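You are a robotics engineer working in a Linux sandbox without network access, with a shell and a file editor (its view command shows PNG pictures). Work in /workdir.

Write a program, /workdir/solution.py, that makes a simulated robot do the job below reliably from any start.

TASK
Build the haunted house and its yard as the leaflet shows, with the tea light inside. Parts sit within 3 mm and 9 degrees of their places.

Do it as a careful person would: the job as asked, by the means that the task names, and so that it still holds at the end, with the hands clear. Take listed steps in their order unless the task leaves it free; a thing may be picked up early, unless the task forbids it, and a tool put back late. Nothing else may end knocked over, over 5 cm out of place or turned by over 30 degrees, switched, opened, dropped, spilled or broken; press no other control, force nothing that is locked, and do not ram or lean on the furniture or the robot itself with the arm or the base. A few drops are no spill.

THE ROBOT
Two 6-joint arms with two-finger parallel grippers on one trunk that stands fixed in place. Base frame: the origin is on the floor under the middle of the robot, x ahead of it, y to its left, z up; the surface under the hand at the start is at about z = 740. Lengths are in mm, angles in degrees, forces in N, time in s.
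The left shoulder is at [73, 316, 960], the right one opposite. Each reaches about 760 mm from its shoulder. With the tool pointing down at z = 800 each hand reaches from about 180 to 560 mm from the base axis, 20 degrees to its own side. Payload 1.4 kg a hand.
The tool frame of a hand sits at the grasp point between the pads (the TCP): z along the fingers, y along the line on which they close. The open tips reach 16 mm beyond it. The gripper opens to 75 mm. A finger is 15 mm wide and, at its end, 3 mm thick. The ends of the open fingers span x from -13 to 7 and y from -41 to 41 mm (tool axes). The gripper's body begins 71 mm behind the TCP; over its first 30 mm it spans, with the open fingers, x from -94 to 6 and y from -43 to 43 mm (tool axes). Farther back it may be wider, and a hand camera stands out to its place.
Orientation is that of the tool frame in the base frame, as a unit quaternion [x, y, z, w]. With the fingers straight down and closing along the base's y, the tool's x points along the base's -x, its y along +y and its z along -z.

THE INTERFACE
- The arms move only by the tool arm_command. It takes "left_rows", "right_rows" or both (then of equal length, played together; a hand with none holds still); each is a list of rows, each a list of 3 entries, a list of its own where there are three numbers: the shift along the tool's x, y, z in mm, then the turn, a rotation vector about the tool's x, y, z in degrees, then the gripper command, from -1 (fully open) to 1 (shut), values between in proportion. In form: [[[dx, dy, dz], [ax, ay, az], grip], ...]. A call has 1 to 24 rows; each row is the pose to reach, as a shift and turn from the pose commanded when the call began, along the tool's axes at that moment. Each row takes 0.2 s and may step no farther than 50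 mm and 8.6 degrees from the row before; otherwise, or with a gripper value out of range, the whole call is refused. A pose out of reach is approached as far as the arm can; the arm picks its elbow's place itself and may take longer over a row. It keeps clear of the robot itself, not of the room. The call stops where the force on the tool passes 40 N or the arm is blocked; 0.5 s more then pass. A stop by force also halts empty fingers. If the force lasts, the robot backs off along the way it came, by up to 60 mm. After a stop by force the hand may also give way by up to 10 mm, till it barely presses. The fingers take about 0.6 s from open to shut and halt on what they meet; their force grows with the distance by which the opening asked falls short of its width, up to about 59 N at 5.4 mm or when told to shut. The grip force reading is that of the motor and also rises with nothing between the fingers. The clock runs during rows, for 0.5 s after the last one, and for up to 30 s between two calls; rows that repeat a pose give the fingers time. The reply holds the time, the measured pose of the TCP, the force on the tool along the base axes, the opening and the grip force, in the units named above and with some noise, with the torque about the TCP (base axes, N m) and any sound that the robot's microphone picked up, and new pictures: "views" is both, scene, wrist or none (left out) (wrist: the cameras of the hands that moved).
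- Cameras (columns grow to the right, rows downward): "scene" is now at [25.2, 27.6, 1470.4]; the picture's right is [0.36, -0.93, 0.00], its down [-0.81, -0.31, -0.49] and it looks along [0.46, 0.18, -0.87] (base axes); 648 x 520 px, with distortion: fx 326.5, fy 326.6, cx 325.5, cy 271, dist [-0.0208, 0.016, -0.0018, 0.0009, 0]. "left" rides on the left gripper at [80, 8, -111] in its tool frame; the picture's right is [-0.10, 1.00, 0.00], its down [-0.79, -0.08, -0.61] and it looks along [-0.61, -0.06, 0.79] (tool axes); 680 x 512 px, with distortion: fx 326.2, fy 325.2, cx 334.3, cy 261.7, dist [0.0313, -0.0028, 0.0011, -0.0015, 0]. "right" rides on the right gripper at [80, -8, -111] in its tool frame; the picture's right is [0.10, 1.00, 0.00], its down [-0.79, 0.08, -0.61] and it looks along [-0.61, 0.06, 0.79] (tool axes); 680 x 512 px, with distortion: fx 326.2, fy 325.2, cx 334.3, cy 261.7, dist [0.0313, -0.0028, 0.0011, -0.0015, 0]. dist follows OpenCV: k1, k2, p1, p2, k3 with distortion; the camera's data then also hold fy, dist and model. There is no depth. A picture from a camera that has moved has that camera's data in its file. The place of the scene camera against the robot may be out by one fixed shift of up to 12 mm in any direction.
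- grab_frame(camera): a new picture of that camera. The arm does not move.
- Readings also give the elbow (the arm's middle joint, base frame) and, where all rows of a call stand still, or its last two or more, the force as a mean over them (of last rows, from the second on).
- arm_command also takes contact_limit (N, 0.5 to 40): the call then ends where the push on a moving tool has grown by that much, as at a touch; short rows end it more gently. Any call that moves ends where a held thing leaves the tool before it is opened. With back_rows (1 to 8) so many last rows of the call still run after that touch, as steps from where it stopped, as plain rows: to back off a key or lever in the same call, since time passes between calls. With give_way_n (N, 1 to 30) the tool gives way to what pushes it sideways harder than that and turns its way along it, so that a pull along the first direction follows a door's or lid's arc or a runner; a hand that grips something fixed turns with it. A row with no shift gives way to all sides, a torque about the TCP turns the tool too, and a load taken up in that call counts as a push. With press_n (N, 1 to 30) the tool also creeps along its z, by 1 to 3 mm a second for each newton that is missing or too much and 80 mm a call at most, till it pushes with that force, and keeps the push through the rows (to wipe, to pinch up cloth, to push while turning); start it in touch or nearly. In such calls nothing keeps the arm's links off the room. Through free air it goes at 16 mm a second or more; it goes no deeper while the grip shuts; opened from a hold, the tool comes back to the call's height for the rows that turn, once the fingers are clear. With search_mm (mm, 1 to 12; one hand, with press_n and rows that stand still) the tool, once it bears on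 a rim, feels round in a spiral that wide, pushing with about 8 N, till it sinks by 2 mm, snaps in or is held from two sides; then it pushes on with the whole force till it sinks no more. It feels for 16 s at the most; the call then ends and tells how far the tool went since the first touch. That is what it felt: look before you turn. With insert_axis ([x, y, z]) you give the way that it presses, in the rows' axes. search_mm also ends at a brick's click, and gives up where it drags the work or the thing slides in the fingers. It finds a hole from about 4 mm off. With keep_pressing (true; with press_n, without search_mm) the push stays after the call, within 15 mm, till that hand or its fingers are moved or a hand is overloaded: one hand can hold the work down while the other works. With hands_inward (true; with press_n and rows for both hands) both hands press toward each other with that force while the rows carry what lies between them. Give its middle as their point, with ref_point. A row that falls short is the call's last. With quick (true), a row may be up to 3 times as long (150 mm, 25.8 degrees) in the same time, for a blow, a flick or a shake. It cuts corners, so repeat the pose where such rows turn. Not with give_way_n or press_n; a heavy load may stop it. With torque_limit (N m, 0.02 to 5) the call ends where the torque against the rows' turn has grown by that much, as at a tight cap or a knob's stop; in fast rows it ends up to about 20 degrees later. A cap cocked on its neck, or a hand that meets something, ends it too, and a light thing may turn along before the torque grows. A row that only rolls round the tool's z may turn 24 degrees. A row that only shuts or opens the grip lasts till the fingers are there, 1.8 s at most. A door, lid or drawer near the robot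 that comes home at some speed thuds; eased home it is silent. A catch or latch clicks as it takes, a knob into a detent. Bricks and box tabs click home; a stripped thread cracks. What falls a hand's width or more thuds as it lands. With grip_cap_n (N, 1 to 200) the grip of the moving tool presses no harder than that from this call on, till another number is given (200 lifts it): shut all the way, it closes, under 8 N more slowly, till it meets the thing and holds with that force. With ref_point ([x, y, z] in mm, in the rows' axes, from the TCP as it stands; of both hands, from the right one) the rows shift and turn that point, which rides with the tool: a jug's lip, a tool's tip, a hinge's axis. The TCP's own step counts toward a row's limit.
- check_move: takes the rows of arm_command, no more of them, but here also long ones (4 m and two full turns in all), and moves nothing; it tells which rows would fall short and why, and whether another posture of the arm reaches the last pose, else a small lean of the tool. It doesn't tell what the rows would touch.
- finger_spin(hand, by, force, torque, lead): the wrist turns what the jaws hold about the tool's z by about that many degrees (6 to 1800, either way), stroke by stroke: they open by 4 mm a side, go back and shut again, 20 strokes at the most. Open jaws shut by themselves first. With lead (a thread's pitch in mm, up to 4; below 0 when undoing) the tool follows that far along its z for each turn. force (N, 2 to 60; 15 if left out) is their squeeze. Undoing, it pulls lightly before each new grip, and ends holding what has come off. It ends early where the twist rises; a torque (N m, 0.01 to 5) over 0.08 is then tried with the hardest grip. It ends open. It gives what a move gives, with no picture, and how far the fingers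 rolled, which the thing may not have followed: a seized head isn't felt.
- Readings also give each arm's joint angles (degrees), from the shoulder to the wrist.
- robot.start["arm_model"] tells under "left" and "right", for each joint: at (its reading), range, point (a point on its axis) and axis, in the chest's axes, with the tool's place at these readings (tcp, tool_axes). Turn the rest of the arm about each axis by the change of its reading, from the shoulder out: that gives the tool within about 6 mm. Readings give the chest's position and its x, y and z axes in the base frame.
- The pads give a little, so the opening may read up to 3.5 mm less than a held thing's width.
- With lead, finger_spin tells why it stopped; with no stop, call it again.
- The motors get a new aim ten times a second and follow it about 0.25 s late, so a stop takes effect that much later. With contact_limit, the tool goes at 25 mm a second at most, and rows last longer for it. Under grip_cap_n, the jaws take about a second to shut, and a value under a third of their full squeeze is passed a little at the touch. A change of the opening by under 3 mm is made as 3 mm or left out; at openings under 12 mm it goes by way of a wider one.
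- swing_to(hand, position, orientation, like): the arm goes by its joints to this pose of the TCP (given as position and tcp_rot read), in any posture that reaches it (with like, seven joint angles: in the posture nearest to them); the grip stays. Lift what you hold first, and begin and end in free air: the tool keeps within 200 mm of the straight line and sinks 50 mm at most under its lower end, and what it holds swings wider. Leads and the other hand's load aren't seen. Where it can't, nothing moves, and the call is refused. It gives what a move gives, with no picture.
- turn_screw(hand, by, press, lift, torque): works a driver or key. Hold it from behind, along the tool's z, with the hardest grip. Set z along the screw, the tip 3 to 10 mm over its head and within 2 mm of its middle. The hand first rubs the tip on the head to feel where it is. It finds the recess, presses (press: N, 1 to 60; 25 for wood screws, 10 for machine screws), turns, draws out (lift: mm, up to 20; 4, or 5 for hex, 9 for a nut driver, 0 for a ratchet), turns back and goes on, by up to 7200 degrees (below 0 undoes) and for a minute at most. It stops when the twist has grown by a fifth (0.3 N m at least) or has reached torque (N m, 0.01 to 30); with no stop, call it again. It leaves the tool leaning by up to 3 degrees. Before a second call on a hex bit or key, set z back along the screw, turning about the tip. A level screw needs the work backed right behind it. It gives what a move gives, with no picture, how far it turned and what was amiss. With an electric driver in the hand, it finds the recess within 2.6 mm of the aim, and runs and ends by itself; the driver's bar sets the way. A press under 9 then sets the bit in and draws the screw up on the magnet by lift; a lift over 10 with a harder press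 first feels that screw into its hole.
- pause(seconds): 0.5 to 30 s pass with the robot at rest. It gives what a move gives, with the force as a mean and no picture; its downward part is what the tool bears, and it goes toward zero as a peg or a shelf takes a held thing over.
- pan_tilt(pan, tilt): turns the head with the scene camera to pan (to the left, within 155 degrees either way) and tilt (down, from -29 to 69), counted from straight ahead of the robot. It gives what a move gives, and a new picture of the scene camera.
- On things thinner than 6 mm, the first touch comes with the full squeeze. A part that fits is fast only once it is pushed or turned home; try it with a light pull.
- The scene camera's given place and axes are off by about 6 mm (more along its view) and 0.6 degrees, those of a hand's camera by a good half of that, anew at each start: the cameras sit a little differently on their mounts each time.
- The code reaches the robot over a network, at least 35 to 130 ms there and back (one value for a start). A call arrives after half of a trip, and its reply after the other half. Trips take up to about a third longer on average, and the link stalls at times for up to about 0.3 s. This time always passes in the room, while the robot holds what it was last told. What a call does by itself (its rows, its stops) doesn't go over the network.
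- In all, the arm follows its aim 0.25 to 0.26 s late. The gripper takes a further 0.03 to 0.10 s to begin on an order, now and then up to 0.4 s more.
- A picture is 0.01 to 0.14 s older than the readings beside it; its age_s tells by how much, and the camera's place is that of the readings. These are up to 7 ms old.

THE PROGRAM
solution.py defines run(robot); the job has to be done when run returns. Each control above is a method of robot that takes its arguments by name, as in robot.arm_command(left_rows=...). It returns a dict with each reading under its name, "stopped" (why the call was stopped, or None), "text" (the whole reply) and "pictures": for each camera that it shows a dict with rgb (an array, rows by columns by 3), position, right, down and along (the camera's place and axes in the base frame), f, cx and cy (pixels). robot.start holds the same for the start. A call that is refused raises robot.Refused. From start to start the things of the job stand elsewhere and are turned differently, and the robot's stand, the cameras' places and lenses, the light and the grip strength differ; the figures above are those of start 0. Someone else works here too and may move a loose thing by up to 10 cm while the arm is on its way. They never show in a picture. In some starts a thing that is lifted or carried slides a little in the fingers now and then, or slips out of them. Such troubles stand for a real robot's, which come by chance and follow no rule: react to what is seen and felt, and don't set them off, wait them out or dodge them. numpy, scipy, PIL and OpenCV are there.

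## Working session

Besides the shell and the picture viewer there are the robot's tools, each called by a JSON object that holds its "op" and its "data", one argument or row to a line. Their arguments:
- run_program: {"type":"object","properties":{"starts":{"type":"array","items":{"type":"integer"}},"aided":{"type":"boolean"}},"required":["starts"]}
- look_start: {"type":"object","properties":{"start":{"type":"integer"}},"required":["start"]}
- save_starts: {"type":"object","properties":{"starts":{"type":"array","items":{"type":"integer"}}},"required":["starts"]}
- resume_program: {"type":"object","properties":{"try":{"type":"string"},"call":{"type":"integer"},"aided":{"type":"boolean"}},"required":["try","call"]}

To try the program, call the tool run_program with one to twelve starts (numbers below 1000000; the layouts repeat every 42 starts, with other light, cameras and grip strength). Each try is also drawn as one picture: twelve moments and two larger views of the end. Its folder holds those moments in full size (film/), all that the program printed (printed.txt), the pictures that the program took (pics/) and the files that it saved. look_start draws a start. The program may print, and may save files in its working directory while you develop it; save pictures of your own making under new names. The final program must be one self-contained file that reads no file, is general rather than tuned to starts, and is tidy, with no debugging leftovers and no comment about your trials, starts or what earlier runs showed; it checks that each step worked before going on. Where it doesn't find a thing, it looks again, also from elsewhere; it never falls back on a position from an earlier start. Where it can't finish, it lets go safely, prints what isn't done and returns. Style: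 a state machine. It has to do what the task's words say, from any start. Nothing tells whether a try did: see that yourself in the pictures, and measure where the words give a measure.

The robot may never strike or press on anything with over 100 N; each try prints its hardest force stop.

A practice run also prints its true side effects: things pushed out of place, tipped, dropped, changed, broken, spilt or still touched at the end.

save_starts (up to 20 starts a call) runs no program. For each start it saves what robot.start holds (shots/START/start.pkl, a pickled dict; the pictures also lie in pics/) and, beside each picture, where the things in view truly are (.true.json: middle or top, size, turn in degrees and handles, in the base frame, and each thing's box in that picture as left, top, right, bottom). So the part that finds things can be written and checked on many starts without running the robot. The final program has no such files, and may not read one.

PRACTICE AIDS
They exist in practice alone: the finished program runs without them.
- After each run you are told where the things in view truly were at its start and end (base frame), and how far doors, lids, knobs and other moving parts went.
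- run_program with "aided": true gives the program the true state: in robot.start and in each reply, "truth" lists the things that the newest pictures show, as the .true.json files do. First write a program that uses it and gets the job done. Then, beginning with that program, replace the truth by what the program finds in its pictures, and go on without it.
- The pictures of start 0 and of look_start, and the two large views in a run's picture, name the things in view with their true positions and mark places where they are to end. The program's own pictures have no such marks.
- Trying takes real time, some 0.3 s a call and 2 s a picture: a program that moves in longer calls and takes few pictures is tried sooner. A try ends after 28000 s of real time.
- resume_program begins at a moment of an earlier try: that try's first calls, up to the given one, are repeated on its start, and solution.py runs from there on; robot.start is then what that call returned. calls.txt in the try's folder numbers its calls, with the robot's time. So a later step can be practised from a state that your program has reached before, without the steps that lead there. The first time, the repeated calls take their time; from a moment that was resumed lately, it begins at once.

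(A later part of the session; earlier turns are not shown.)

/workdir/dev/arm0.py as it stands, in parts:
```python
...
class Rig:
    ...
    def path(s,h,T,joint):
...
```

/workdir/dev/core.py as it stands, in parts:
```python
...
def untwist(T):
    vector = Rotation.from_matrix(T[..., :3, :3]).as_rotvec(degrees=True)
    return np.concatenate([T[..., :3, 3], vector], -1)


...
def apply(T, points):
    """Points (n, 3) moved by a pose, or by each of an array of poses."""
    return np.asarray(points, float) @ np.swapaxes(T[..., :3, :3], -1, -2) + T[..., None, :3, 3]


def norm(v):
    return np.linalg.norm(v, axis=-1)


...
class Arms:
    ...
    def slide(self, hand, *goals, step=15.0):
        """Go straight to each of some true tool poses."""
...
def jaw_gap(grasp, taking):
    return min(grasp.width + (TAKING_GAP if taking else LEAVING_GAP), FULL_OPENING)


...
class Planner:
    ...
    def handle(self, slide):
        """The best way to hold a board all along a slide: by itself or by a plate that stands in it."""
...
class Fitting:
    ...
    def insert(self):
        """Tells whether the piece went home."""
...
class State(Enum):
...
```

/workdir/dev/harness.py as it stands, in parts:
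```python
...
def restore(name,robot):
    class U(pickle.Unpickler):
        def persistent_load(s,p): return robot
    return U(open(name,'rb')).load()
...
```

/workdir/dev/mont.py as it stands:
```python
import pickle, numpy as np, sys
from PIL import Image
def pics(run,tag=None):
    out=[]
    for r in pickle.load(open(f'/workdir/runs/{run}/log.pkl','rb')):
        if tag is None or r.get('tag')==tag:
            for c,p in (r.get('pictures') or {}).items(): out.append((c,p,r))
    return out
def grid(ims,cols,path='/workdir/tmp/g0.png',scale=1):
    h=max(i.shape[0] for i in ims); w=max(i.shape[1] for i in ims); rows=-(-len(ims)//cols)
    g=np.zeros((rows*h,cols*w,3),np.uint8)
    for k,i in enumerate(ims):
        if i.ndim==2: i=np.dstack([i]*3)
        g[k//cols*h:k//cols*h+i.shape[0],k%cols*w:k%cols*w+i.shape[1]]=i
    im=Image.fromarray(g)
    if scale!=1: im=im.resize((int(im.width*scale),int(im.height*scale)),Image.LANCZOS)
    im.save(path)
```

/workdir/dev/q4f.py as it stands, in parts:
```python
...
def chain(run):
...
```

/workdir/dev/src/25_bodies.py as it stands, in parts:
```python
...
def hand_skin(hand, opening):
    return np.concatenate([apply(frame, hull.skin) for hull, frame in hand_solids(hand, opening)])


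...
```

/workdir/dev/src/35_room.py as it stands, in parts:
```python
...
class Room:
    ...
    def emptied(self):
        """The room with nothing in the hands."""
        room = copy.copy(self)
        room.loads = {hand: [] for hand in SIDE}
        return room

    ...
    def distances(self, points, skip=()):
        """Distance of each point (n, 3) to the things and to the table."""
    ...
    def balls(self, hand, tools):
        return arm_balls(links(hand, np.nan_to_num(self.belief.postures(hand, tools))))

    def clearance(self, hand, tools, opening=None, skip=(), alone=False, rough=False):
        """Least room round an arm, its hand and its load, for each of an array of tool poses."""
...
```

```bash
cd /workdir/dev; ./lg 050_start751 0 140 -m -a -f | grep -vE "fingers|at (base|left rack|left roof|right roof)" | grep -E "rack|travel|slide|jaws|PRINT|hop|[A-Z]{4,} " | cut -c1-140 | head -100; cat show.py | head -30
```

```text
0#0 SURVEY tea light cpu 0
2#1 l travel<parkx9 w 75.0
5#2 r travel<parkx9 w 75.0
5#3 s left rack: ok sh 0.87 am 593 su 1 d [4.4 -4.8 1.4 -0.1 0.0 1.1]
5#3 s right rack: ok sh 0.86 am 324 su 11 d [30.8 0.4 5.8 -0.1 -0.5 3.3]
5#3 at right rack [428.1 -114.4 752.0] yaw -92.8 tilt 0.0
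5#3 CALIBRATE tea light cpu 6
13#4 l travel<gox10 w 75.0
13#5 l left rack: ok sh 0.79 am 395 su 1 d [0.3 0.1 -0.6 -0.0 -0.2 -0.0]
13#5 l right rack: ok sh 0.97 am 521 su 2 d [-0.3 0.6 0.4 -0.0 -0.1 -0.1]
16#6 l travel<gox6 w 75.0
16#7 l left rack: ok sh 0.76 am 185 su 1 d [0.2 0.1 0.2 -0.0 -0.0 0.0]
16#7 l right rack: ok sh 0.91 am 498 su 1 d [-0.3 -0.0 0.3 -0.0 -0.1 0.0]
19#8 l travel<gox10 w 75.0
19#9 l left rack: ok sh 0.94 am 471 su 6 d [-0.2 -0.9 1.0 -0.1 0.2 0.2]
19#9 l right rack: ok sh 0.93 am 314 su 2 d [-0.4 -0.0 0.7 -0.0 -0.1 -0.0]
21#10 l travel<gox6 w 75.0
21#11 l left rack: ok sh 0.89 am 571 su 3 d [-0.1 -0.4 0.5 -0.0 0.0 -0.0]
21#11 l right rack: ok sh 0.97 am 357 su 1 d [0.2 0.1 0.1 -0.0 -0.0 0.0]
24#12 l travel<parkx8 w 75.0
28#13 r travel<gox18 w 75.0
28#14 r left rack: ok sh 0.91 am 839 su 3 d [0.1 -0.6 0.8 -0.2 0.1 0.0]
28#14 r right rack: ok sh 0.95 am 303 su 1 d [0.0 -0.1 0.5 -0.0 -0.1 -0.0]
31#15 r travel<gox6 w 75.0
31#16 r left rack: ok sh 0.85 am 945 su 2 d [0.0 -0.1 0.3 -0.2 0.0 0.0]
31#16 r right rack: ok sh 0.69 am 184 su 11 d [-0.8 0.4 0.1 0.0 -0.0 0.1]
35#17 r travel<gox16 w 75.0
35#18 r left rack: ok sh 0.90 am 352 su 1 d [-0.0 -0.1 0.4 -0.1 0.0 0.0]
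37#19 r travel<gox6 w 75.0
37#20 r left rack: ok sh 0.93 am 367 su 0 d [0.0 0.0 0.1 -0.1 0.0 -0.0]
37#20 r right rack: ok sh 1.00 am 21 su 7 d [-0.6 -0.2 -0.1 0.0 0.0 -0.1]
37#20 EXAMINE tea light cpu 10
41#21 r travel<gox12 w 75.0
41#22 r right rack: ok sh 0.94 am 59 su 8 d [1.2 -2.8 1.2 -0.5 -0.2 -0.2]
51#23 r travel<gox13 w 75.0
51#24 r left rack: ok sh 0.97 am 82 su 1 d [-0.0 -0.0 0.3 -0.0 0.0 -0.0]
51#24 r right rack: ok sh 0.93 am 134 su 4 d [-0.4 0.3 -0.8 0.0 0.1 0.0]
56#25 r travel<gox17 w 75.0
56#26 r right rack: ok sh 0.86 am 308 su 15 d [-0.2 2.1 -0.2 0.1 -0.1 0.1]
56#26 at right rack [433.6 -110.3 752.1] yaw -91.8 tilt 0.0
56#26 ARRANGE tea light cpu 18
90#27 l travel<gox17 w 66.0
92#29 l slide<take_holdx6 w 66.0
94#31 l jaws<take_holdx2 w 47.6
99#35 l jaws<let_gox2 w 57.8
101#36 l slide<withdrawx6 w 57.8
101#37 at right rack [433.5 -110.3 752.1] yaw -91.8 tilt 0.0
101#37 EXAMINE tea light cpu 63
101#38 at right rack [433.5 -110.3 752.1] yaw -91.8 tilt 0.0
101#38 ARRANGE tea light cpu 64
101#38 at right rack [433.5 -110.3 752.1] yaw -91.8 tilt 0.0
101#38 PLAN tea light cpu 83
101#38 hop tea light left grasp 49 cost 4.0 to place
101#38 PICK tea light cpu 97
134#39 r travel<parkx8 w 75.0
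138#40 l travel<gox16 w 54.8
138#41 l right rack: ok sh 0.81 am 336 su 6 d [1.1 -4.3 2.1 0.1 -0.6 0.3]
140#42 l slide<settlex2 w 54.8
141#43 l slide<take_holdx6 w 54.8
141#44 l right rack: ok sh 0.70 am 197 su 22 d [1.9 -1.9 0.2 -0.1 -0.1 -0.4]
143#45 l slide<settlex2 w 54.8
144#46 l slide<settlex2 w 54.8
145#47 l slide<settlex2 w 54.8
147#48 l jaws<take_holdx2 w 36.2
149#49 l slide<risex4 w 36.2
149#49 CARRY tea light cpu 99
154#50 l travel<gox22 w 36.2
158#51 r travel<post_watcherx15 w 75.0
160#54 l slide<hoverx3 w 36.2 state [-0.8 -1.8 13.2 -8.7 0.3 0.3] edge [-0.9 -2.0 2.3]
161#55 l slide<landx4 w 36.2 state [0.4 -1.2 7.1 -8.8 -0.1 -0.3] edge [0.5 -1.4 -3.8]
161#57 GLANCE land tea light aim [0.0 -2.0] read [1.1 -2.3 -3.9] seen [1.1 -2.5 -3.1] state [0.9 -2.3 7.7 -8.6 0.2 -0.4]
165#60 GLANCE press_home tea light aim [0.0 -2.0] read [-0.3 1.1 -7.1] seen [-0.4 0.9 -6.7] state [-0.5 0.9 1.4 -0.3 0.9 -0.2]
165#60 INSERT tea light left recess manner 1 OK 7s
165#60 RELEASE tea light cpu 101
168#62 l jaws<let_gox2 w 47.2
170#63 l slide<withdrawx6 w 47.2
170#63 CHECK tea light cpu 101
170#64 EXAMINE left wall cpu 101
170#65 at right rack [430.7 -108.1 752.1] yaw -91.6 tilt 0.0
170#65 PLAN left wall cpu 102
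170#65 hop left wall left grasp 14 cost 0.1 to place
170#65 PICK left wall cpu 111
184#66 l travel<gox18 w 21.2
184#67 l left rack: ok sh 0.85 am 1228 su 15 d [-3.4 2.5 1.1 0.2 0.5 0.1]
187#68 l slide<take_holdx7 w 21.2
187#69 l left rack: ok sh 0.76 am 804 su 6 d [-1.4 1.6 1.1 0.2 0.2 0.1]
188#70 l jaws<take_holdx2 w 3.2
190#71 l slide<risex5 w 3.2
190#71 CARRY left wall cpu 112
197#73 l travel<gox25 w 3.2
203#74 r travel<post_watcherx24 w 75.0
204#77 l slide<hoverx2 w 3.2 state [-1.4 -1.5 11.2 -15.7 0.2 -0.2] edge [-1.4 -1.6 3.0]
205#78 l slide<settlex2 w 3.2 state [1.0 -2.2 12.3 -15.8 0.0 0.0] edge [1.0 -2.3 4.0]
207#79 l slide<landx4 w 3.2 state [0.6 -2.3 7.7 -15.8 0.0 -0.2] edge [0.6 -2.4 -0.5]
207#81 GLANCE land left wall aim [0.0 -2.0] read [0.0 -1.9 -0.4] seen [0.5 -1.6 -0.6] state [0.5 -1.5 7.7 -15.7 0.1 0.0]
210#84 GLANCE hook left wall aim [0.0 -2.0] read [-0.5 0.6 -2.0] seen [0.4 -0.4 -1.4] state [0.4 -0.3 6.8 -15.6 0.1 -0.1]
214#87 GLANCE press_home left wall aim [0.0 -2.0] read [-0.2 0.7 -7.2] seen [0.3 -0.1 -7.6] state [0.3 -0.1 0.1 -0.6 0.1 0.2]
214#87 INSERT left wall left slot manner 1 OK 11s
214#87 RELEASE left wall cpu 115
216#89 l jaws<let_gox2 w 13.2
"""show.py RUN_DIR_PREFIX n[:x,y,w] ... : the program's pictures with the fitted edges"""
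import sys,cv2,glob,pickle,re,numpy as np
from mont import grid
run=sorted(glob.glob(f'/workdir/runs/{sys.argv[1]}'))[-1]
calls=[l.split() for l in open(run+'/calls.txt')]
pics=sorted(glob.glob(run+'/pics/*.png'),key=lambda p:int(p.split('/')[-1].split('_')[0]))
ims=[]
for a in sys.argv[2:]:
    if '=' in a: continue
    n,*crop=a.split(':'); n=int(n)
    try: cam,marks=pickle.load(open(f'{run}/fit_{n:04d}.pkl','rb'))
    except FileNotFoundError: marks=[]
    G=[int(c[0]) for c in calls if c[-1] in('grab_frame','pan_tilt')]; f=pics[G.index(n)-len(G)]
    im=cv2.imread(f)[...,::-1]
    if crop and crop[0]=='a' or (crop and crop[0][0].isalpha()):
        P=np.concatenate([m[0] for m in marks if crop[0]=='a' or crop[0] in m[2]]); c=(P.min(0)+P.max(0))/2; w=int(max(np.ptp(P[:,0]),np.ptp(P[:,1])*4/3)*1.3+70); x,y=int(c[0]-w/2),int(c[1]-w*3/8)
    elif crop: x,y,w=map(int,crop[0].split(','))
    else: x,y,w=0,0,680
    k=720/w; im=cv2.warpAffine(im,np.array([[k,0,-x*k+(k-1)/2],[0,k,-y*k+(k-1)/2]]),(720,540),flags=cv2.INTER_CUBIC)
    if 'plain=1' not in sys.argv:
      for px,ok,label in marks:
        for u,v in ((px-(x,y))*k+(k-1)/2).round().astype(int):
            if 0<=u<719 and 0<=v<539: im[v:v+2-(k<1.5),u:u+2-(k<1.5)]=(0,255,0) if ok else (255,0,0)
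    cv2.putText(im,str(n),(5,20),0,0.7,(255,255,0),2); ims.append(im)
grid(ims,2 if 1<len(ims)<5 else min(3,len(ims)),scale=1 if len(ims)<5 else 0.72)
```

```bash
cd /workdir/dev; python3 show.py 050_start751 41 "44:right rack" "64:right rack" "38:right rack" 2>&1 | tail -3; ./lg 050_start751 40 64 -f | grep -E "tea|fing" | head -20 | cut -c1-120
```

```text
  File "/workdir/dev/show.py", line 16, in <module>
    P=np.concatenate([m[0] for m in marks if crop[0]=='a' or crop[0] in m[2]]); c=(P.min(0)+P.max(0))/2; w=int(max(np.ptp(P[:,0]),np.ptp(P[:,1])*4/3)*1.3+70); x,y=int(c[0]-w/2),int(c[1]-w*3/8)
ValueError: need at least one array to concatenate
138#41 l tea light: ok sh 0.68 am 56 su 9 d [-3.0 -1.3 1.1 -0.0 0.5 -0.2]
141#44 l tea light: NO sh 0.49 am 43 su 14 d [-1.5 -0.0 0.7 0.0 0.3 -0.1]
149#49 drawn tea light True
149#49 CARRY tea light cpu 99
154#50 FIT tea light cpu 99
158#52 r tea light: ok sh 0.75 am 32 su 4 d [1.4 0.0 2.1 1.0 0.3 -0.1]
158#53 l tea light: ok sh 0.72 am 41 su 3 d [0.1 -0.1 0.2 0.6 0.2 -0.0]
161#57 r tea light: ok sh 0.95 am 33 su 5 d [-0.4 0.7 0.9 0.0 0.3 -0.0]
161#57 l tea light: NO sh 0.27 am 10 su 2 d [0.2 0.1 -0.2 -0.4 -0.4 0.2]
161#57 GLANCE land tea light aim [0.0 -2.0] read [1.1 -2.3 -3.9] seen [1.1 -2.5 -3.1] state [0.9 -2.3 7.7 -8.6 0.2 -0.4]
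165#60 r tea light: ok sh 0.93 am 16 su 2 d [-0.5 0.6 0.2 -0.2 0.4 -0.1]
165#60 l tea light: NO sh 0.01 am 0 su 0 d [-0.0 -0.0 -0.0 -0.0 -0.1 -0.0]
165#60 GLANCE press_home tea light aim [0.0 -2.0] read [-0.3 1.1 -7.1] seen [-0.4 0.9 -6.7] state [-0.5 0.9 1.4 -0.3 0.9
165#60 INSERT tea light left recess manner 1 OK 7s
165#60 RELEASE tea light cpu 101
170#63 CHECK tea light cpu 101
170#64 r tea light: ok sh 0.90 am 39 su 1 d [-0.5 0.9 0.1 0.4 -0.0 -0.0]
170#64 offset tea light [1.0 0.4]
170#64 r tea light: ok sh 0.91 am 39 su 4 d [-0.4 0.5 0.0 -0.1 -0.0 0.0]
```

View /workdir/tmp/g0.png

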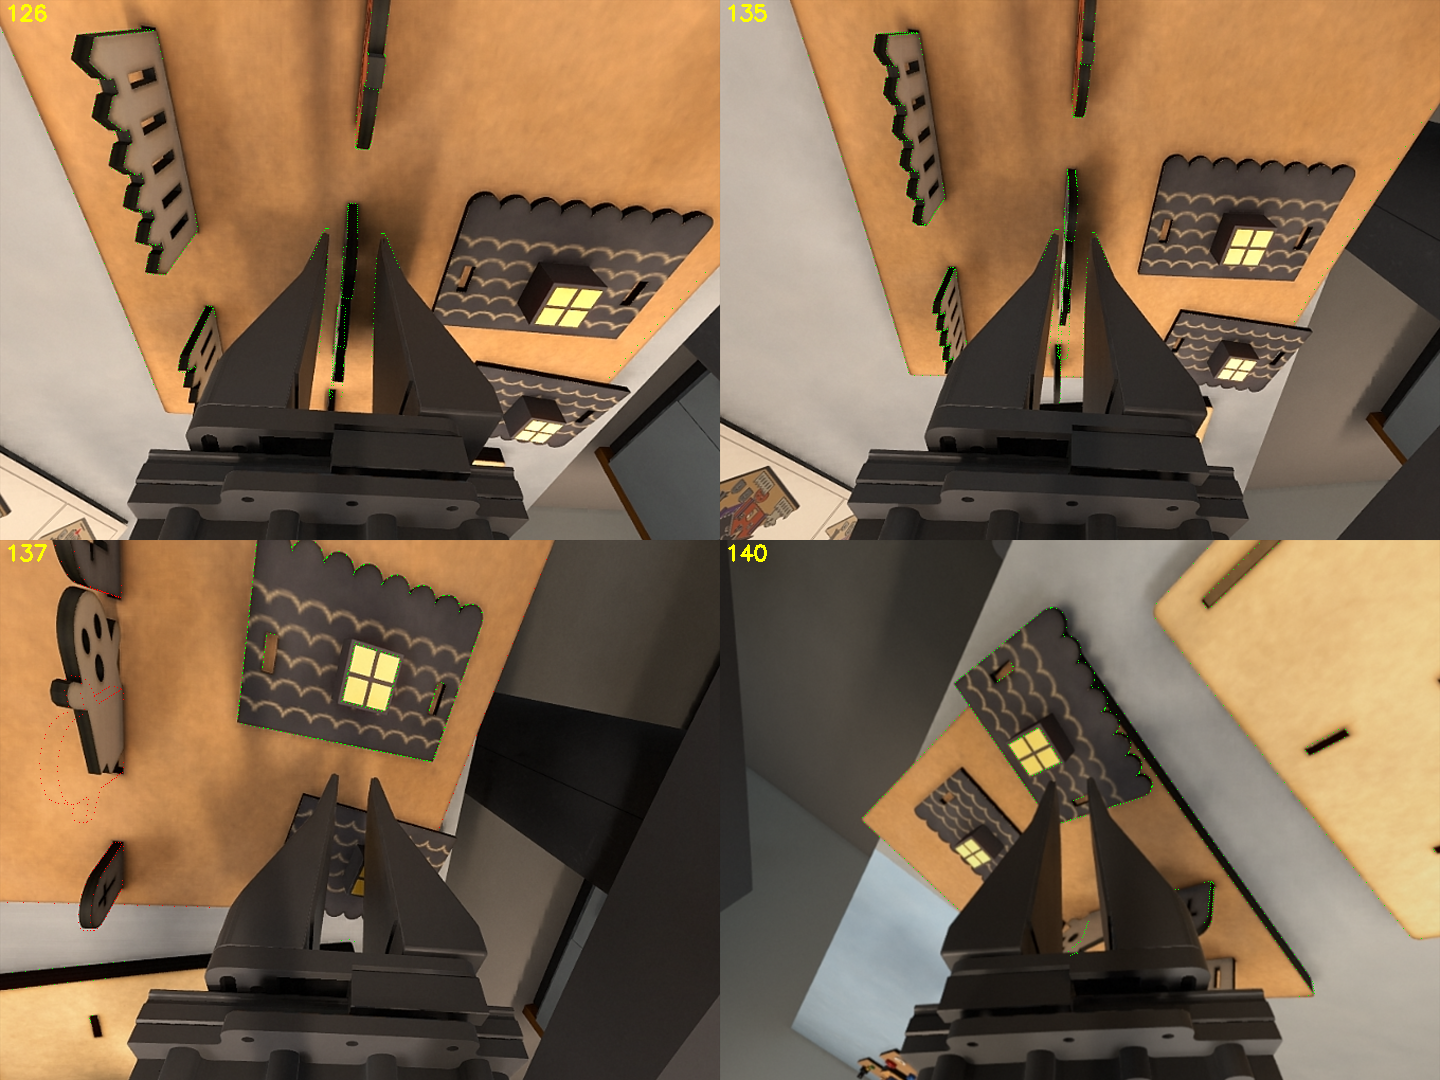

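```bash
cd /workdir/dev; python3 show.py 050_start751 41 44 38:300,130,260 65:300,130,260 2>&1 | tail -3
```

```text
(no output)
```

View /workdir/tmp/g0.png

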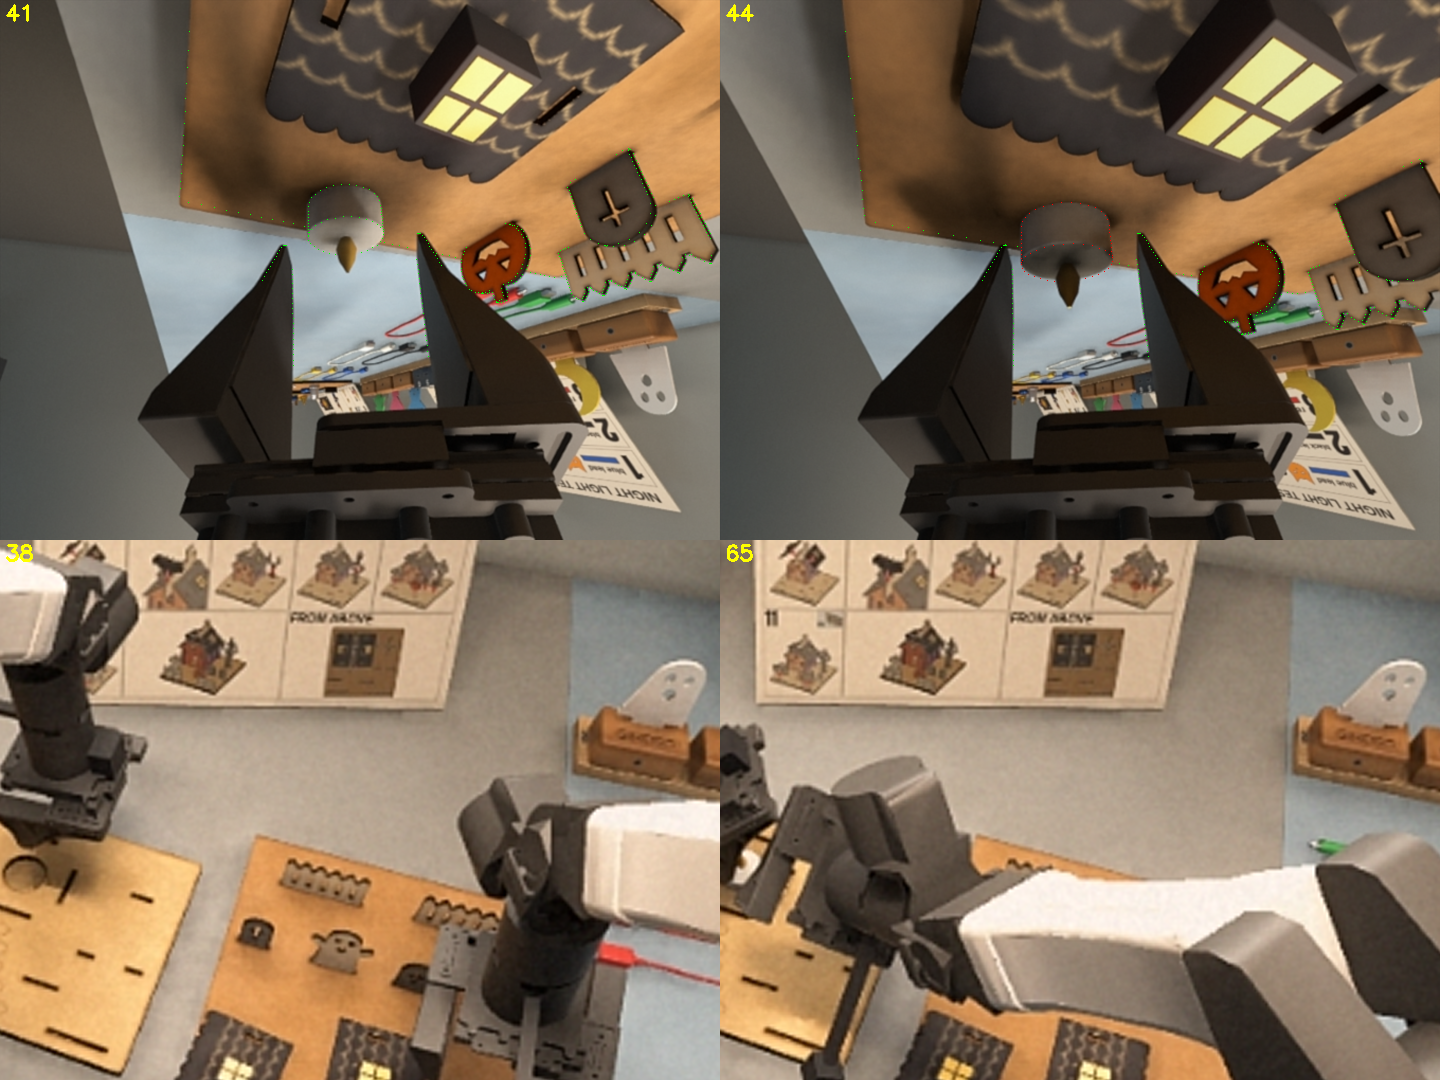

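```bash
cd /workdir/dev; ./lg 050_start751 36 137 -m -a -f | grep -E "strayed|right rack: |r travel|l travel|SOUND|ARRANGE|hop|r slide|r jaws|r play|drag" | cut -c1-120; cat src/35_room.py
```

```text
101#38 strayed [] of ['left roof board', 'right roof board', 'tea light']
101#38 ARRANGE tea light cpu 64
101#38 hop tea light left grasp 49 cost 4.0 to place
134#39 r travel<parkx8 w 75.0
138#40 l travel<gox16 w 54.8
138#41 l right rack: ok sh 0.81 am 336 su 6 d [1.1 -4.3 2.1 0.1 -0.6 0.3]
141#44 l right rack: ok sh 0.70 am 197 su 22 d [1.9 -1.9 0.2 -0.1 -0.1 -0.4]
154#50 l travel<gox22 w 36.2
158#51 r travel<post_watcherx15 w 75.0
170#65 strayed [] of ['left roof board', 'right roof board']
170#65 hop left wall left grasp 14 cost 0.1 to place
184#66 l travel<gox18 w 21.2
197#73 l travel<gox25 w 3.2
203#74 r travel<post_watcherx24 w 75.0
219#92 strayed [] of ['left roof board', 'right roof board']
219#92 hop right wall left grasp 14 cost 0.0 to place
232#93 l travel<gox14 w 21.2
243#99 r travel<parkx21 w 75.0
248#100 l travel<gox23 w 3.2
252#101 r travel<post_watcherx15 w 75.0
269#120 strayed [] of ['left roof board', 'right roof board']
269#120 ARRANGE window gable cpu 140
283#121 r travel<gox11 w 21.0
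283#122 r right rack: ok sh 0.72 am 434 su 17 d [2.0 3.1 0.1 0.3 -0.2 -0.1]
285#123 r slide<settlex2 w 21.0
286#124 r slide<settlex2 w 21.0
288#125 r slide<take_holdx6 w 21.0
288#126 r right rack: ok sh 0.77 am 401 su 3 d [-0.3 1.3 0.3 0.2 0.1 0.1]
289#127 r slide<settlex2 w 21.0
290#128 r slide<settlex2 w 21.0
291#129 r jaws<take_holdx2 w 3.2
293#130 r drag<arrangex7 w 3.4
294#131 r drag<arrangex3 w 3.4
297#133 r jaws<let_gox2 w 13.2
299#134 r slide<withdrawx7 w 13.2
299#135 r right rack: ok sh 0.77 am 435 su 2 d [-1.0 0.2 0.3 0.0 -0.0 1.6]
302#136 r travel<gox8 w 13.2
302#137 r right rack: NO sh 0.45 am 149 su 7 d [0.6 -0.0 0.8 -0.2 -0.2 -0.4]
# --------------------------------------------------------------------------
# The room at one moment: what is in the way of a hand or of a camera
# --------------------------------------------------------------------------

FAR = 30.0  # clearances are not told apart beyond this
ROBOT_BOXES = np.array([[(-90, -450, 790), (170, 450, 866)], [(-70, -30, 860), (10, 50, 1600)]], float)
HOME = np.array([-8, -5, 100, 62, 90, -8.0])
PARKED = np.array([-45, -10, 100, 70, 90, 0.0])


def box_distance(points, box):
    beyond = np.maximum(box[0] - points, points - box[1])
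    return norm(np.maximum(beyond, 0)) + np.minimum(beyond.max(-1), 0)


class Room:
    def __init__(self, belief):
        self.belief = belief
        self.poses = {name: belief.pose(name) for name in belief.things}
        self.tools = {hand: belief.pose(hand) for hand in SIDE}
        self.postures = {hand: arm.joints for hand, arm in belief.arms.items()}
        self.openings = {hand: arm.opening for hand, arm in belief.arms.items()}
        self.loads = {hand: belief.children(hand) for hand in SIDE}
        self.keep_out = list(belief.keep_out)

    def suppose(self, hand, tool, opening=None):
        """Imagine a hand, with its load, at another pose."""
        for name in self.loads[hand]:
            self.poses[name] = tool @ inv(self.tools[hand]) @ self.poses[name]
        self.tools[hand], self.postures[hand] = tool, np.nan_to_num(self.belief.postures(hand, tool))
        self.openings[hand] = self.openings[hand] if opening is None else opening
        return self

    def with_poses(self, poses):
        room = copy.copy(self)
        room.poses = self.poses | poses
        return room

    def lying_on(self, board):
        """The loose things that lie on a board."""
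        size = SHAPES[kind_of(board)][0].box[1, :2]
        return [name for name in LOOSE if self.belief.things[name].parent is None
                and (abs((inv(self.poses[board]) @ self.poses[name])[:2, 3]) < size).all()]

    def moved(self, board, pose):
        """The room after a board has moved, with what is on it."""
        move = pose @ inv(self.poses[board])
        return self.with_poses({name: move @ self.poses[name]
                                for name in [board, *self.belief.children(board), *self.lying_on(board)]})

    def emptied(self):
        """The room with nothing in the hands."""
        room = copy.copy(self)
        room.loads = {hand: [] for hand in SIDE}
        return room

    def solids(self, skip=()):
        return [(name, prism, pose @ prism.frame) for name, pose in self.poses.items() if name not in skip
                for prism in SHAPES[kind_of(name)]]

    def distances(self, points, skip=()):
        """Distance of each point (n, 3) to the things and to the table."""
        least = np.minimum(points[:, 2] - TABLE_Z, FAR)
        for _, prism, frame in self.solids(skip):
            corners = apply(frame, block(*prism.box.T))
            low, high = corners.min(0) - FAR, corners.max(0) + FAR
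            near = np.flatnonzero(points[:, 2] < high[2])
            near = near[((points[near] > low) & (points[near] < high)).all(1)]
            least[near] = np.minimum(least[near], prism.distance(apply(inv(frame), points[near])))
        return least

    def pinches(self, hand, name, pose):
        """Whether both pads of a hand would touch a thing at this pose."""
        room, others = self.with_poses({name: pose}), [other for other in self.poses if other != name]
        return all(room.distances(apply(self.tools[hand], block((-5, 0, 5), (side * self.openings[hand] / 2,), (0, 6, 12))),
                                  others).min() < 2.5 for side in (-1, 1))

    def skin(self, hand, opening):
        """Points on a hand and its load, in the tool's frame."""
        return np.concatenate([hand_skin(hand, round(opening))] + [
            apply(inv(self.tools[hand]) @ self.poses[name], SKINS[kind_of(name)]) for name in self.loads[hand]])

    def balls(self, hand, tools):
        return arm_balls(links(hand, np.nan_to_num(self.belief.postures(hand, tools))))

    def clearance(self, hand, tools, opening=None, skip=(), alone=False, rough=False):
        """Least room round an arm, its hand and its load, for each of an array of tool poses."""
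        opening = self.openings[hand] if opening is None else opening
        skin = self.skin(hand, opening)
        skip = [*skip, *self.loads[hand], *(self.loads[OTHER[hand]] if alone else ())]
        points = apply(tools, skin[::3] if rough else skin)
        least = self.distances(points.reshape(-1, 3), skip).reshape(points.shape[:2]).min(1)
        few = points[:, ::1 if rough else 3]
        balls = self.balls(hand, tools)
        boxes = [(np.eye(4), box) for box in ROBOT_BOXES] + self.keep_out
        for frame, box in boxes:
            least = np.minimum(least, box_distance(apply(inv(frame), few), box).min(1))
        for frame, box in boxes + [(frame, prism.box) for _, prism, frame in self.solids(skip)]:
            least = np.minimum(least, (box_distance(apply(inv(frame), balls[:, 2:]), box) - ARM_RADII[2:]).min(1))
        own = norm(few[:, :, None] - balls[:, None, :10]) - ARM_RADII[:10] + 10
        least = np.minimum(least, own.min((1, 2)))
        return least if alone else np.minimum(least, self._from_other_arm(hand, few, balls))

    def from_other_arm(self, hand, tools):
        return self._from_other_arm(hand, apply(tools, self.skin(hand, self.openings[hand])[::3]), self.balls(hand, tools))

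    def _from_other_arm(self, hand, points, balls):
        other = OTHER[hand]
        theirs = arm_balls(links(other, self.postures[other]))
        between_arms = norm(balls[:, :, None] - theirs) - ARM_BERTHS[:, None] - ARM_BERTHS
        least = np.minimum(between_arms.min((1, 2)), (norm(points[:, :, None] - theirs) - ARM_BERTHS).min((1, 2)))
        for hull, frame in hand_solids(other, self.openings[other]):
            back = inv(self.tools[other] @ frame)
            least = np.minimum(least, hull.distance(apply(back, points)).min(1))
            least = np.minimum(least, (hull.distance(apply(back, balls)) - ARM_BERTHS).min(1))
        return least - 10

    def hidden(self, points, eye, camera, skip=(), snug=()):
        """Which points an eye does not see. Things in `snug` may touch the points."""
        hidden = np.zeros(len(points), bool)
        for name, prism, frame in self.solids(skip):
            back = inv(frame)
            hidden |= prism.hides(apply(back, points), apply(back, [eye])[0], -0.35 if name in snug else 1.0)
        for box in ROBOT_BOXES[:1]:
            hidden |= np.less(*ray_in_box(points, eye, box))
        for hand in SIDE:
            for hull, frame in hand_solids(hand, self.openings[hand])[:-2 if hand == camera else None]:
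                back = inv(self.tools[hand] @ frame)
                hidden |= hull.hides(apply(back, points), apply(back, [eye])[0], 1.0 if hand == camera else 2.5)
            balls = arm_balls(links(hand, self.postures[hand])) - eye
            ways = points - eye
            along = np.clip(ways @ balls.T / (ways**2).sum(1)[:, None], 0, 1)
            hidden |= (norm(along[..., None] * ways[:, None] - balls) < ARM_RADII).any(1)
        return hidden

    def edges_seen(self, name, view, camera, lens):
        """The edges of a thing that a camera at the pose `view` shows."""
        pose = self.poses[name]
        edges = facing_edges(SHAPES[kind_of(name)], (inv(pose) @ view)[:3, 3])
        points = apply(inv(view) @ pose, edges.points)
        edges = edges[lens.shows(lens.project(points)) & (points[:, 2] > 30)]
        snug = [self.belief.things[name].parent, *BOARDS]
        return edges[~self.hidden(apply(pose, edges.points), view[:3, 3], camera, [name], snug)]

    def route(self, hand, goal, rng, margin=14.0):
        """Postures that lead to the goal with room to spare, or None."""
        ends = np.array([self.postures[hand], goal])
        tools = self.belief.tools(hand, ends)
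        at_ends = self.clearance(hand, tools)

        def free(a, b):
            count = int(way_length(hand, a, b) / 14) + 2
            way = self.belief.tools(hand, a + np.linspace(0, 1, count)[:, None] * (b - a))
            need = np.minimum(margin, np.min([at_ends[i] - 2 + 0.15 * gap(tools[i], way)[0] for i in (0, 1)], 0))
            return all((self.clearance(hand, way[k::3]) >= need[k::3]).all() for k in range(min(3, count)))

        nodes = [*ends, HOME]
        for q, tool in zip(ends, tools):
            nodes += [q - (0, lift, 0, 0, 0, 0) for lift in (7, 18, 35)]
            nodes += [self.belief.postures(hand, T) for T in (shift(z=40) @ tool, shift(z=100) @ tool, tool @ shift(z=-50))]
        known = {}
        for _ in range(4):
            nodes = nodes[:2] + [q for q in nodes[2:] if slack(q) > 0.5 and q[2] > min(EASY_ELBOW, *ends[:, 2]) - 1]
            way = lazy_search(np.array(nodes), free, known)
            if way is not None:
                return [nodes[i] for i in way[1:]]
            more = ends[rng.integers(0, 2, 40)] + rng.normal(0, 18, (40, 6)) - (0, 15, 0, 0, 0, 0)
            more = more[slack(more) > 2]
            nodes += list(more[self.clearance(hand, self.belief.tools(hand, more)) > margin][:8])
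        return None


def way_length(hand, a, b):
    """About how far the hand's farthest point goes between two postures."""
    way = forward(hand, a + np.linspace(0, 1, 5)[:, None] * (b - a))
    distances, angles = gap(way[:-1], way[1:])
    return distances.sum() + 1.5 * angles.sum()


def lazy_search(nodes, free, known, most=40):
    """Shortest way from node 0 to node 1; only the links that it would use are checked."""
    lengths = norm((nodes[:, None] - nodes) * (1, 1, 1, 0.6, 0.6, 0.4)) + 5
    for _ in range(most):
        for (i, j), is_free in known.items():
            lengths[i, j] = lengths[j, i] = lengths[i, j] if is_free else np.inf
        costs, before = dijkstra(lengths, indices=0, return_predecessors=True)
        if np.isinf(costs[1]):
            return None
        way = [1]
        while way[0] != 0:
            way.insert(0, before[way[0]])
        for link in (tuple(sorted(pair)) for pair in zip(way, way[1:])):
            if link not in known:
                known[link] = free(nodes[link[0]], nodes[link[1]])
            if not known[link]:
                break
        else:
            return way
    return None
```

```bash
cd /workdir/dev; python3 show.py 050_start751 92:300,170,220 120:300,170,220 122 126 2>&1 | tail -3
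```

```text
(no output)
```

View /workdir/tmp/g0.png

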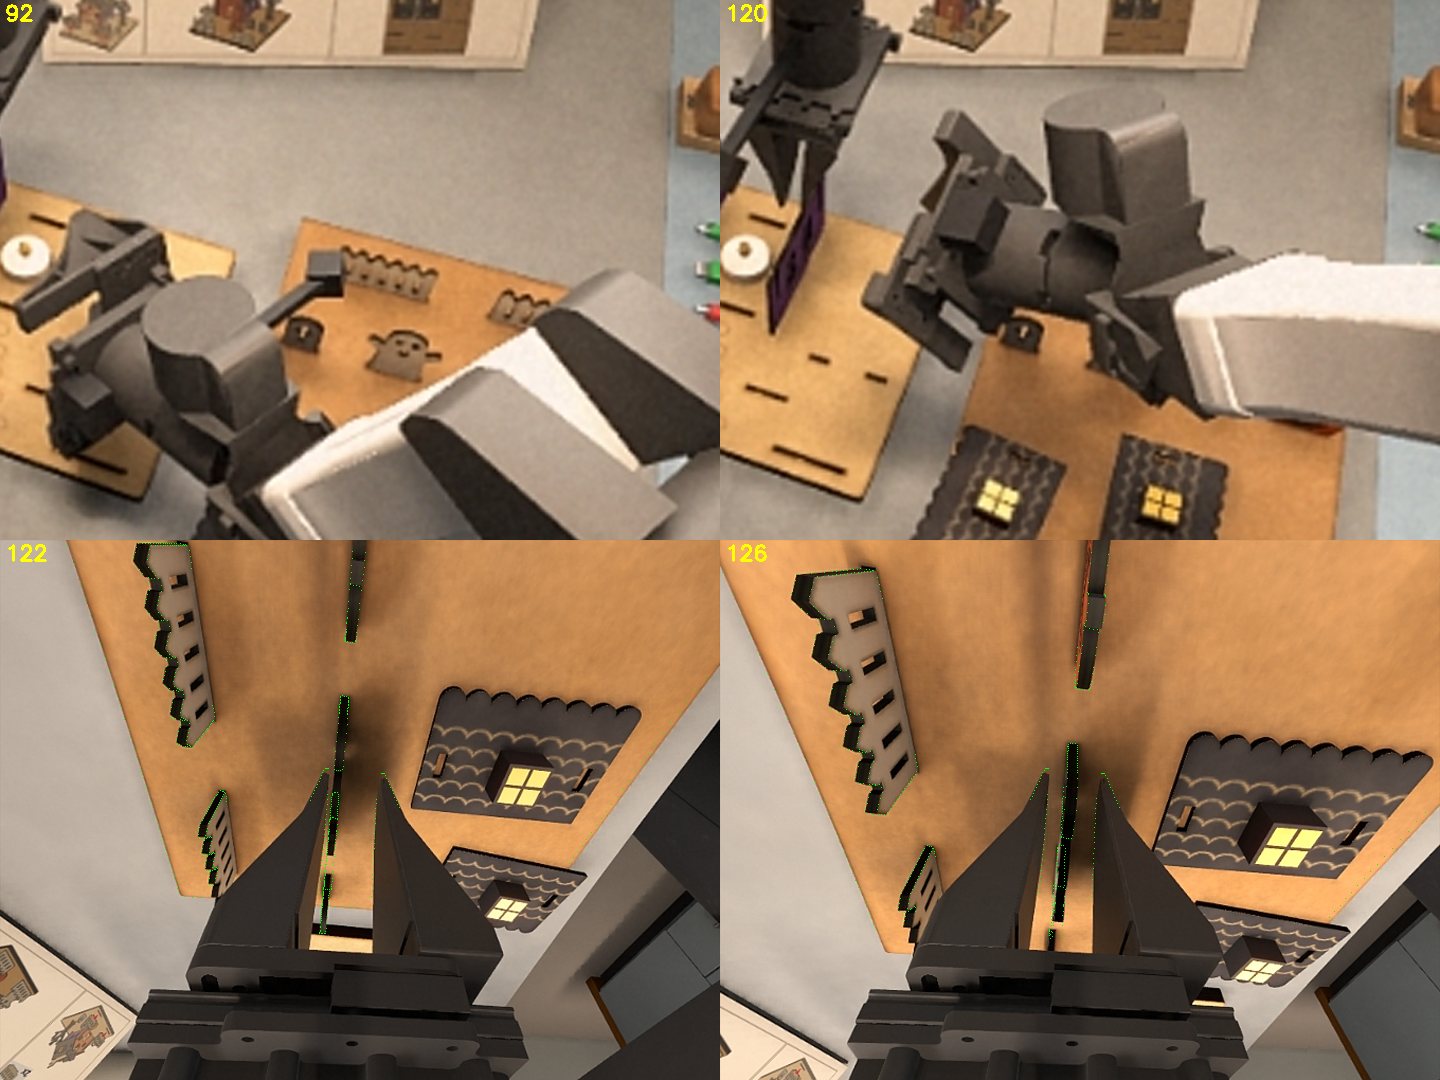

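```bash
cd /workdir/dev; cat > t_shut.py <<'E'
import sys,glob
from harness import *
J,st,n=restore('/workdir/runs/050_start751/ck_0120.pkl',None)
cks=sorted(glob.glob('/workdir/runs/050_start751/ck_01[2-4]*.pkl')); print([c[-8:-4] for c in cks],st,J.slide and J.slide.board)
h=J.planner.handle(J.slide); S=h.start; g=S.grasps[h.index]; print(S.name,h.index,h.cost)
tools=S.tools[h.index][0]
for op in (21,13,3.2):
    print(op,S.room.emptied().clearance(S.hand,tools,op,[S.name],alone=True).round(1),
      S.room.distances(apply(tools[0],hand_skin(S.hand,round(op))),[k for k in S.room.poses if k!='ghost']).min().round(1))
print(np.round(untwist(g.pose),1))
E
python3 t_shut.py; cat > t_shut2.py <<'E'
import sys,glob
from harness import *
tot=0
for run in sorted(sum((glob.glob(f'/workdir/runs/{p}') for p in sys.argv[1:]),[])):
    for c in sorted(glob.glob(run+'/ck_*.pkl')):
        try: J,st,n=restore(c,None)
        except Exception as e: continue
        if st is not State.CARRY: continue
        tot+=1
        for S in (J.hop.start,J.hop.end):
            g=S.grasps[J.hop.index]; tools=S.tools[J.hop.index][0][[0,2]]
            a=S.room.emptied().clearance(S.hand,tools,jaw_gap(g,S.taking),[S.name],alone=True).min()
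            b=S.room.emptied().clearance(S.hand,tools,g.width,[S.name],alone=True).min()
            if b<3.5 and b<a-0.5: print(run[-12:],n,S.name,'take' if S.taking else 'leave',S.spot.board,'grasp',J.hop.index,'open %.1f shut %.1f'%(a,b))
print(tot)
E
timeout 500 python3 t_shut2.py '050*' '049*' | tail -40; cat src/25_bodies.py | head -70
```

```text
['0120', '0140', '0147'] State.ARRANGE right rack
right gravestone 15 0.7071067811862533
21 [11.7 30.  19.3] 11.7
13 [ 9.1 30.  17.8] 9.1
3.2 [ 7.8 30.  17.2] 7.8
[   0.   -0.   36. -180.    0.    0.]
049_start677 446 right gravestone take right rack grasp 18 open 8.5 shut -0.0
049_start680 384 left gravestone take right rack grasp 50 open 8.5 shut -0.0
050_start717 526 left gravestone take right rack grasp 50 open 8.5 shut -0.0
050_start730 483 left gravestone take right rack grasp 48 open 8.5 shut -0.0
050_start738 418 right gravestone take right rack grasp 20 open 8.5 shut -0.0
477

ROOF_SLOPE, DORMER = 41.63, 16.0
SHAPES["roof board"] = [  # x down the slope from the slots' middle, z up from the underside
    Prism([(-32.1, -52)] + [p for y in np.arange(-45.5, 46, 13) for p in arc(36.9, y, 6.5, 6.5, -90, 60, 6)]
          + [(36.9, 52), (-32.1, 52)], 0, THICK, "dark", [oblong(0, y, 15.6, SLOT) for y in (-42, 42)]),
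    Prism(oblong(1, 0, 26, 24), THICK, THICK + DORMER, "hidden"),
    Prism(oblong(1, 0, 23, 21), THICK + DORMER, THICK + DORMER + 0.1, "lit")]
SHAPES["tea light"] = [Prism(circle(0, 0, 19, 32), 0, 18, "lit", burnt=False),
                       Prism(circle(0, 0, 4.5, 10), 18, 37, "hidden")]
SHAPES["rack"] = [Prism(oblong(0, 0, 260, 290), -BOARD, 0, step=6)]


@lru_cache(maxsize=None)
def kind_of(name):
    return next(kind for kind in SHAPES if kind in name)


def skin_of(kind):
    """Points on a piece's edges."""
    return np.concatenate([apply(prism.frame, np.c_[rim, np.full(len(rim), level)])
                           for prism in SHAPES[kind] for level in (prism.low, prism.high)
                           for rim in (prism.outline, prism.points[~prism.in_hole][::2])])


SKINS = {kind: skin_of(kind) for kind in SHAPES}


# --------------------------------------------------------------------------
# The room that the robot takes up
# --------------------------------------------------------------------------


class Hull:
    """A convex solid, given by its corners."""

    def __init__(self, corners, spacing):
        self.corners = np.array(corners, float)
        hull = ConvexHull(self.corners)
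        self.planes = np.unique(hull.equations.round(4), axis=0)
        dense = []
        for a, b, c in self.corners[hull.simplices]:
            n = int(max(norm(b - a), norm(c - a), norm(c - b)) * 3 / spacing) + 1
            dense += [a + (b - a) * i / n + (c - a) * j / n for i in range(n + 1) for j in range(n + 1 - i)]
        dense = np.array(dense)
        skin, far = list(self.corners), norm(dense[:, None] - self.corners).min(1)
        while far.max() > 0.7 * spacing:
            skin.append(dense[far.argmax()])
            far = np.minimum(far, norm(dense - skin[-1]))
        self.skin = np.array(skin)

    def distance(self, points):
        return (points @ self.planes[:, :3].T + self.planes[:, 3]).max(-1)

    def hides(self, points, eye, margin):
        here = points @ self.planes[:, :3].T + self.planes[:, 3] - margin
        there = self.planes[:, :3] @ eye + self.planes[:, 3] - margin
        cut = here / np.where(here == there, 1e-9, here - there)
        first = np.where(here > 0, np.where(there > 0, 2, cut), 0).max(1)
        return first < np.where((here <= 0) & (there > 0), cut, 1).min(1)


def block(x, y, z):
    return [(i, j, k) for i in x for j in y for k in z]


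FINGER_CUTS = [block((-5, 6.5), (0, 2.5), (15.5,)), block((-25, 6.5), (0, 6), (-9,)),
               block((-73, 6.5), (0, 23), (-52,)), block((-94, 6.5), (0, 29), (-71,))]
FINGER = [Hull(a + b, spacing) for a, b, spacing in zip(FINGER_CUTS, FINGER_CUTS[1:], (5, 9, 13))]
HOUSING = [Hull(block((-94, 6), (-46, 46), (-101, -66)), 14),
           Hull([(x, y, z) for x, y in circle(-44, 0, 36, 8) for z in (-175, -101)], 20)]
```

```bash
cd /workdir/dev; cat > t_gh.py <<'E'
import sys; sys.path.insert(0,'/workdir/dev')
from q4f import *
run='/workdir/runs/050_start751'
J,st,n=restore(run+'/ck_0120.pkl',None); room=Room(J.belief).emptied()
gh=apply(room.poses['ghost'],SKINS['ghost']); others=[k for k in room.poses if k!='ghost']
print('ghost',gh.min(0).round(),gh.max(0).round())
for n,h,Q,q,r,bad in chain(run):
    if 92<=n<=137 and h=='right':
        T=J.belief.tools(h,Q); op=r[h+'_grip_width']
        P=apply(T,hand_skin(h,round(op))); d=room.distances(P.reshape(-1,3),others).reshape(P.shape[:2]).min(1)
        B=room.balls(h,T); db=(norm(B[:,:,None]-gh).min(2)-ARM_RADII).min(1)
        Tr=J.belief.tools(h,q)
        print(n,'hand %.1f arm %.1f'%(d.min(),db.min()),'end',Tr[:3,3].round(1),'cmd',T[-1][:3,3].round(1),'op',op,'F',r[h+'_contact_force'])
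E
python3 t_gh.py; python3 show.py 050_start751 122:300,120,160 126:300,180,160 135:300,140,160 137:20,0,240 plain=1
```

```text
ghost [ 459. -100.  744.] [465. -48. 810.]
99 hand 30.0 arm 133.9 end [ 365.2 -338.3 1025. ] cmd [ 365.1 -337.8 1027.4] op 75.0 F [2.2, 1.3, 0.1]
101 hand 30.0 arm 143.4 end [443.3  75.7 865.3] cmd [440.7  76.  862.9] op 75.0 F [0.1, 0.5, 1.0]
121 hand -2.0 arm 127.7 end [ 456.5 -138.   822.5] cmd [ 459.7 -138.1  823.1] op 21.0 F [-2.2, -1.1, 0.2]
123 hand 30.0 arm 140.9 end [ 461.2 -142.4  822.1] cmd [ 463.3 -143.5  821.5] op 21.0 F [-4.3, -1.1, -0.5]
124 hand 30.0 arm 140.8 end [ 461.  -142.7  821.8] cmd [ 462.6 -143.2  821.4] op 21.0 F [-2.7, -2.3, -0.2]
125 hand 9.8 arm 98.0 end [ 461.9 -142.9  779.1] cmd [ 461.1 -142.9  776.5] op 21.0 F [-0.4, -0.1, 2.5]
127 hand 9.7 arm 98.7 end [ 461.5 -142.2  779.9] cmd [ 463.3 -142.5  778.5] op 21.0 F [-2.7, -0.7, -0.9]
128 hand 9.8 arm 98.7 end [ 462.4 -141.9  779.3] cmd [ 462.9 -141.5  778.4] op 21.0 F [-8.8, -4.1, 1.8]
129 hand 7.7 arm 99.8 end [ 463.4 -141.4  780. ] cmd [ 462.9 -141.5  778.4] op 3.2 F [-0.5, -0.3, -0.5]
130 hand 6.2 arm 88.5 end [ 426.7 -149.5  780.3] cmd [ 405.9 -152.6  776.7] op 3.4 F [8.0, 1.6, 0.2]
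131 hand 14.6 arm 88.9 end [ 427.  -149.6  780.4] cmd [ 411.6 -150.2  776.7] op 3.4 F [-1.9, -1.8, 0.0]
132 hand 14.8 arm 94.2 end [ 428.2 -150.1  780.2] cmd [ 426.8 -149.7  780.4] op 3.2 F [-4.9, -2.1, 0.2]
133 hand 16.3 arm 98.7 end [ 427.2 -150.6  780.2] cmd [ 426.8 -149.7  780.4] op 13.2 F [2.3, 1.0, 0.0]
134 hand 18.7 arm 102.6 end [ 428.5 -149.3  823.2] cmd [ 429.6 -149.5  825. ] op 13.2 F [-0.5, 0.3, -1.7]
136 hand 30.0 arm 125.5 end [345.6 -71.4 807.6] cmd [345.  -70.8 804. ] op 13.2 F [5.0, 4.0, 0.0]
```

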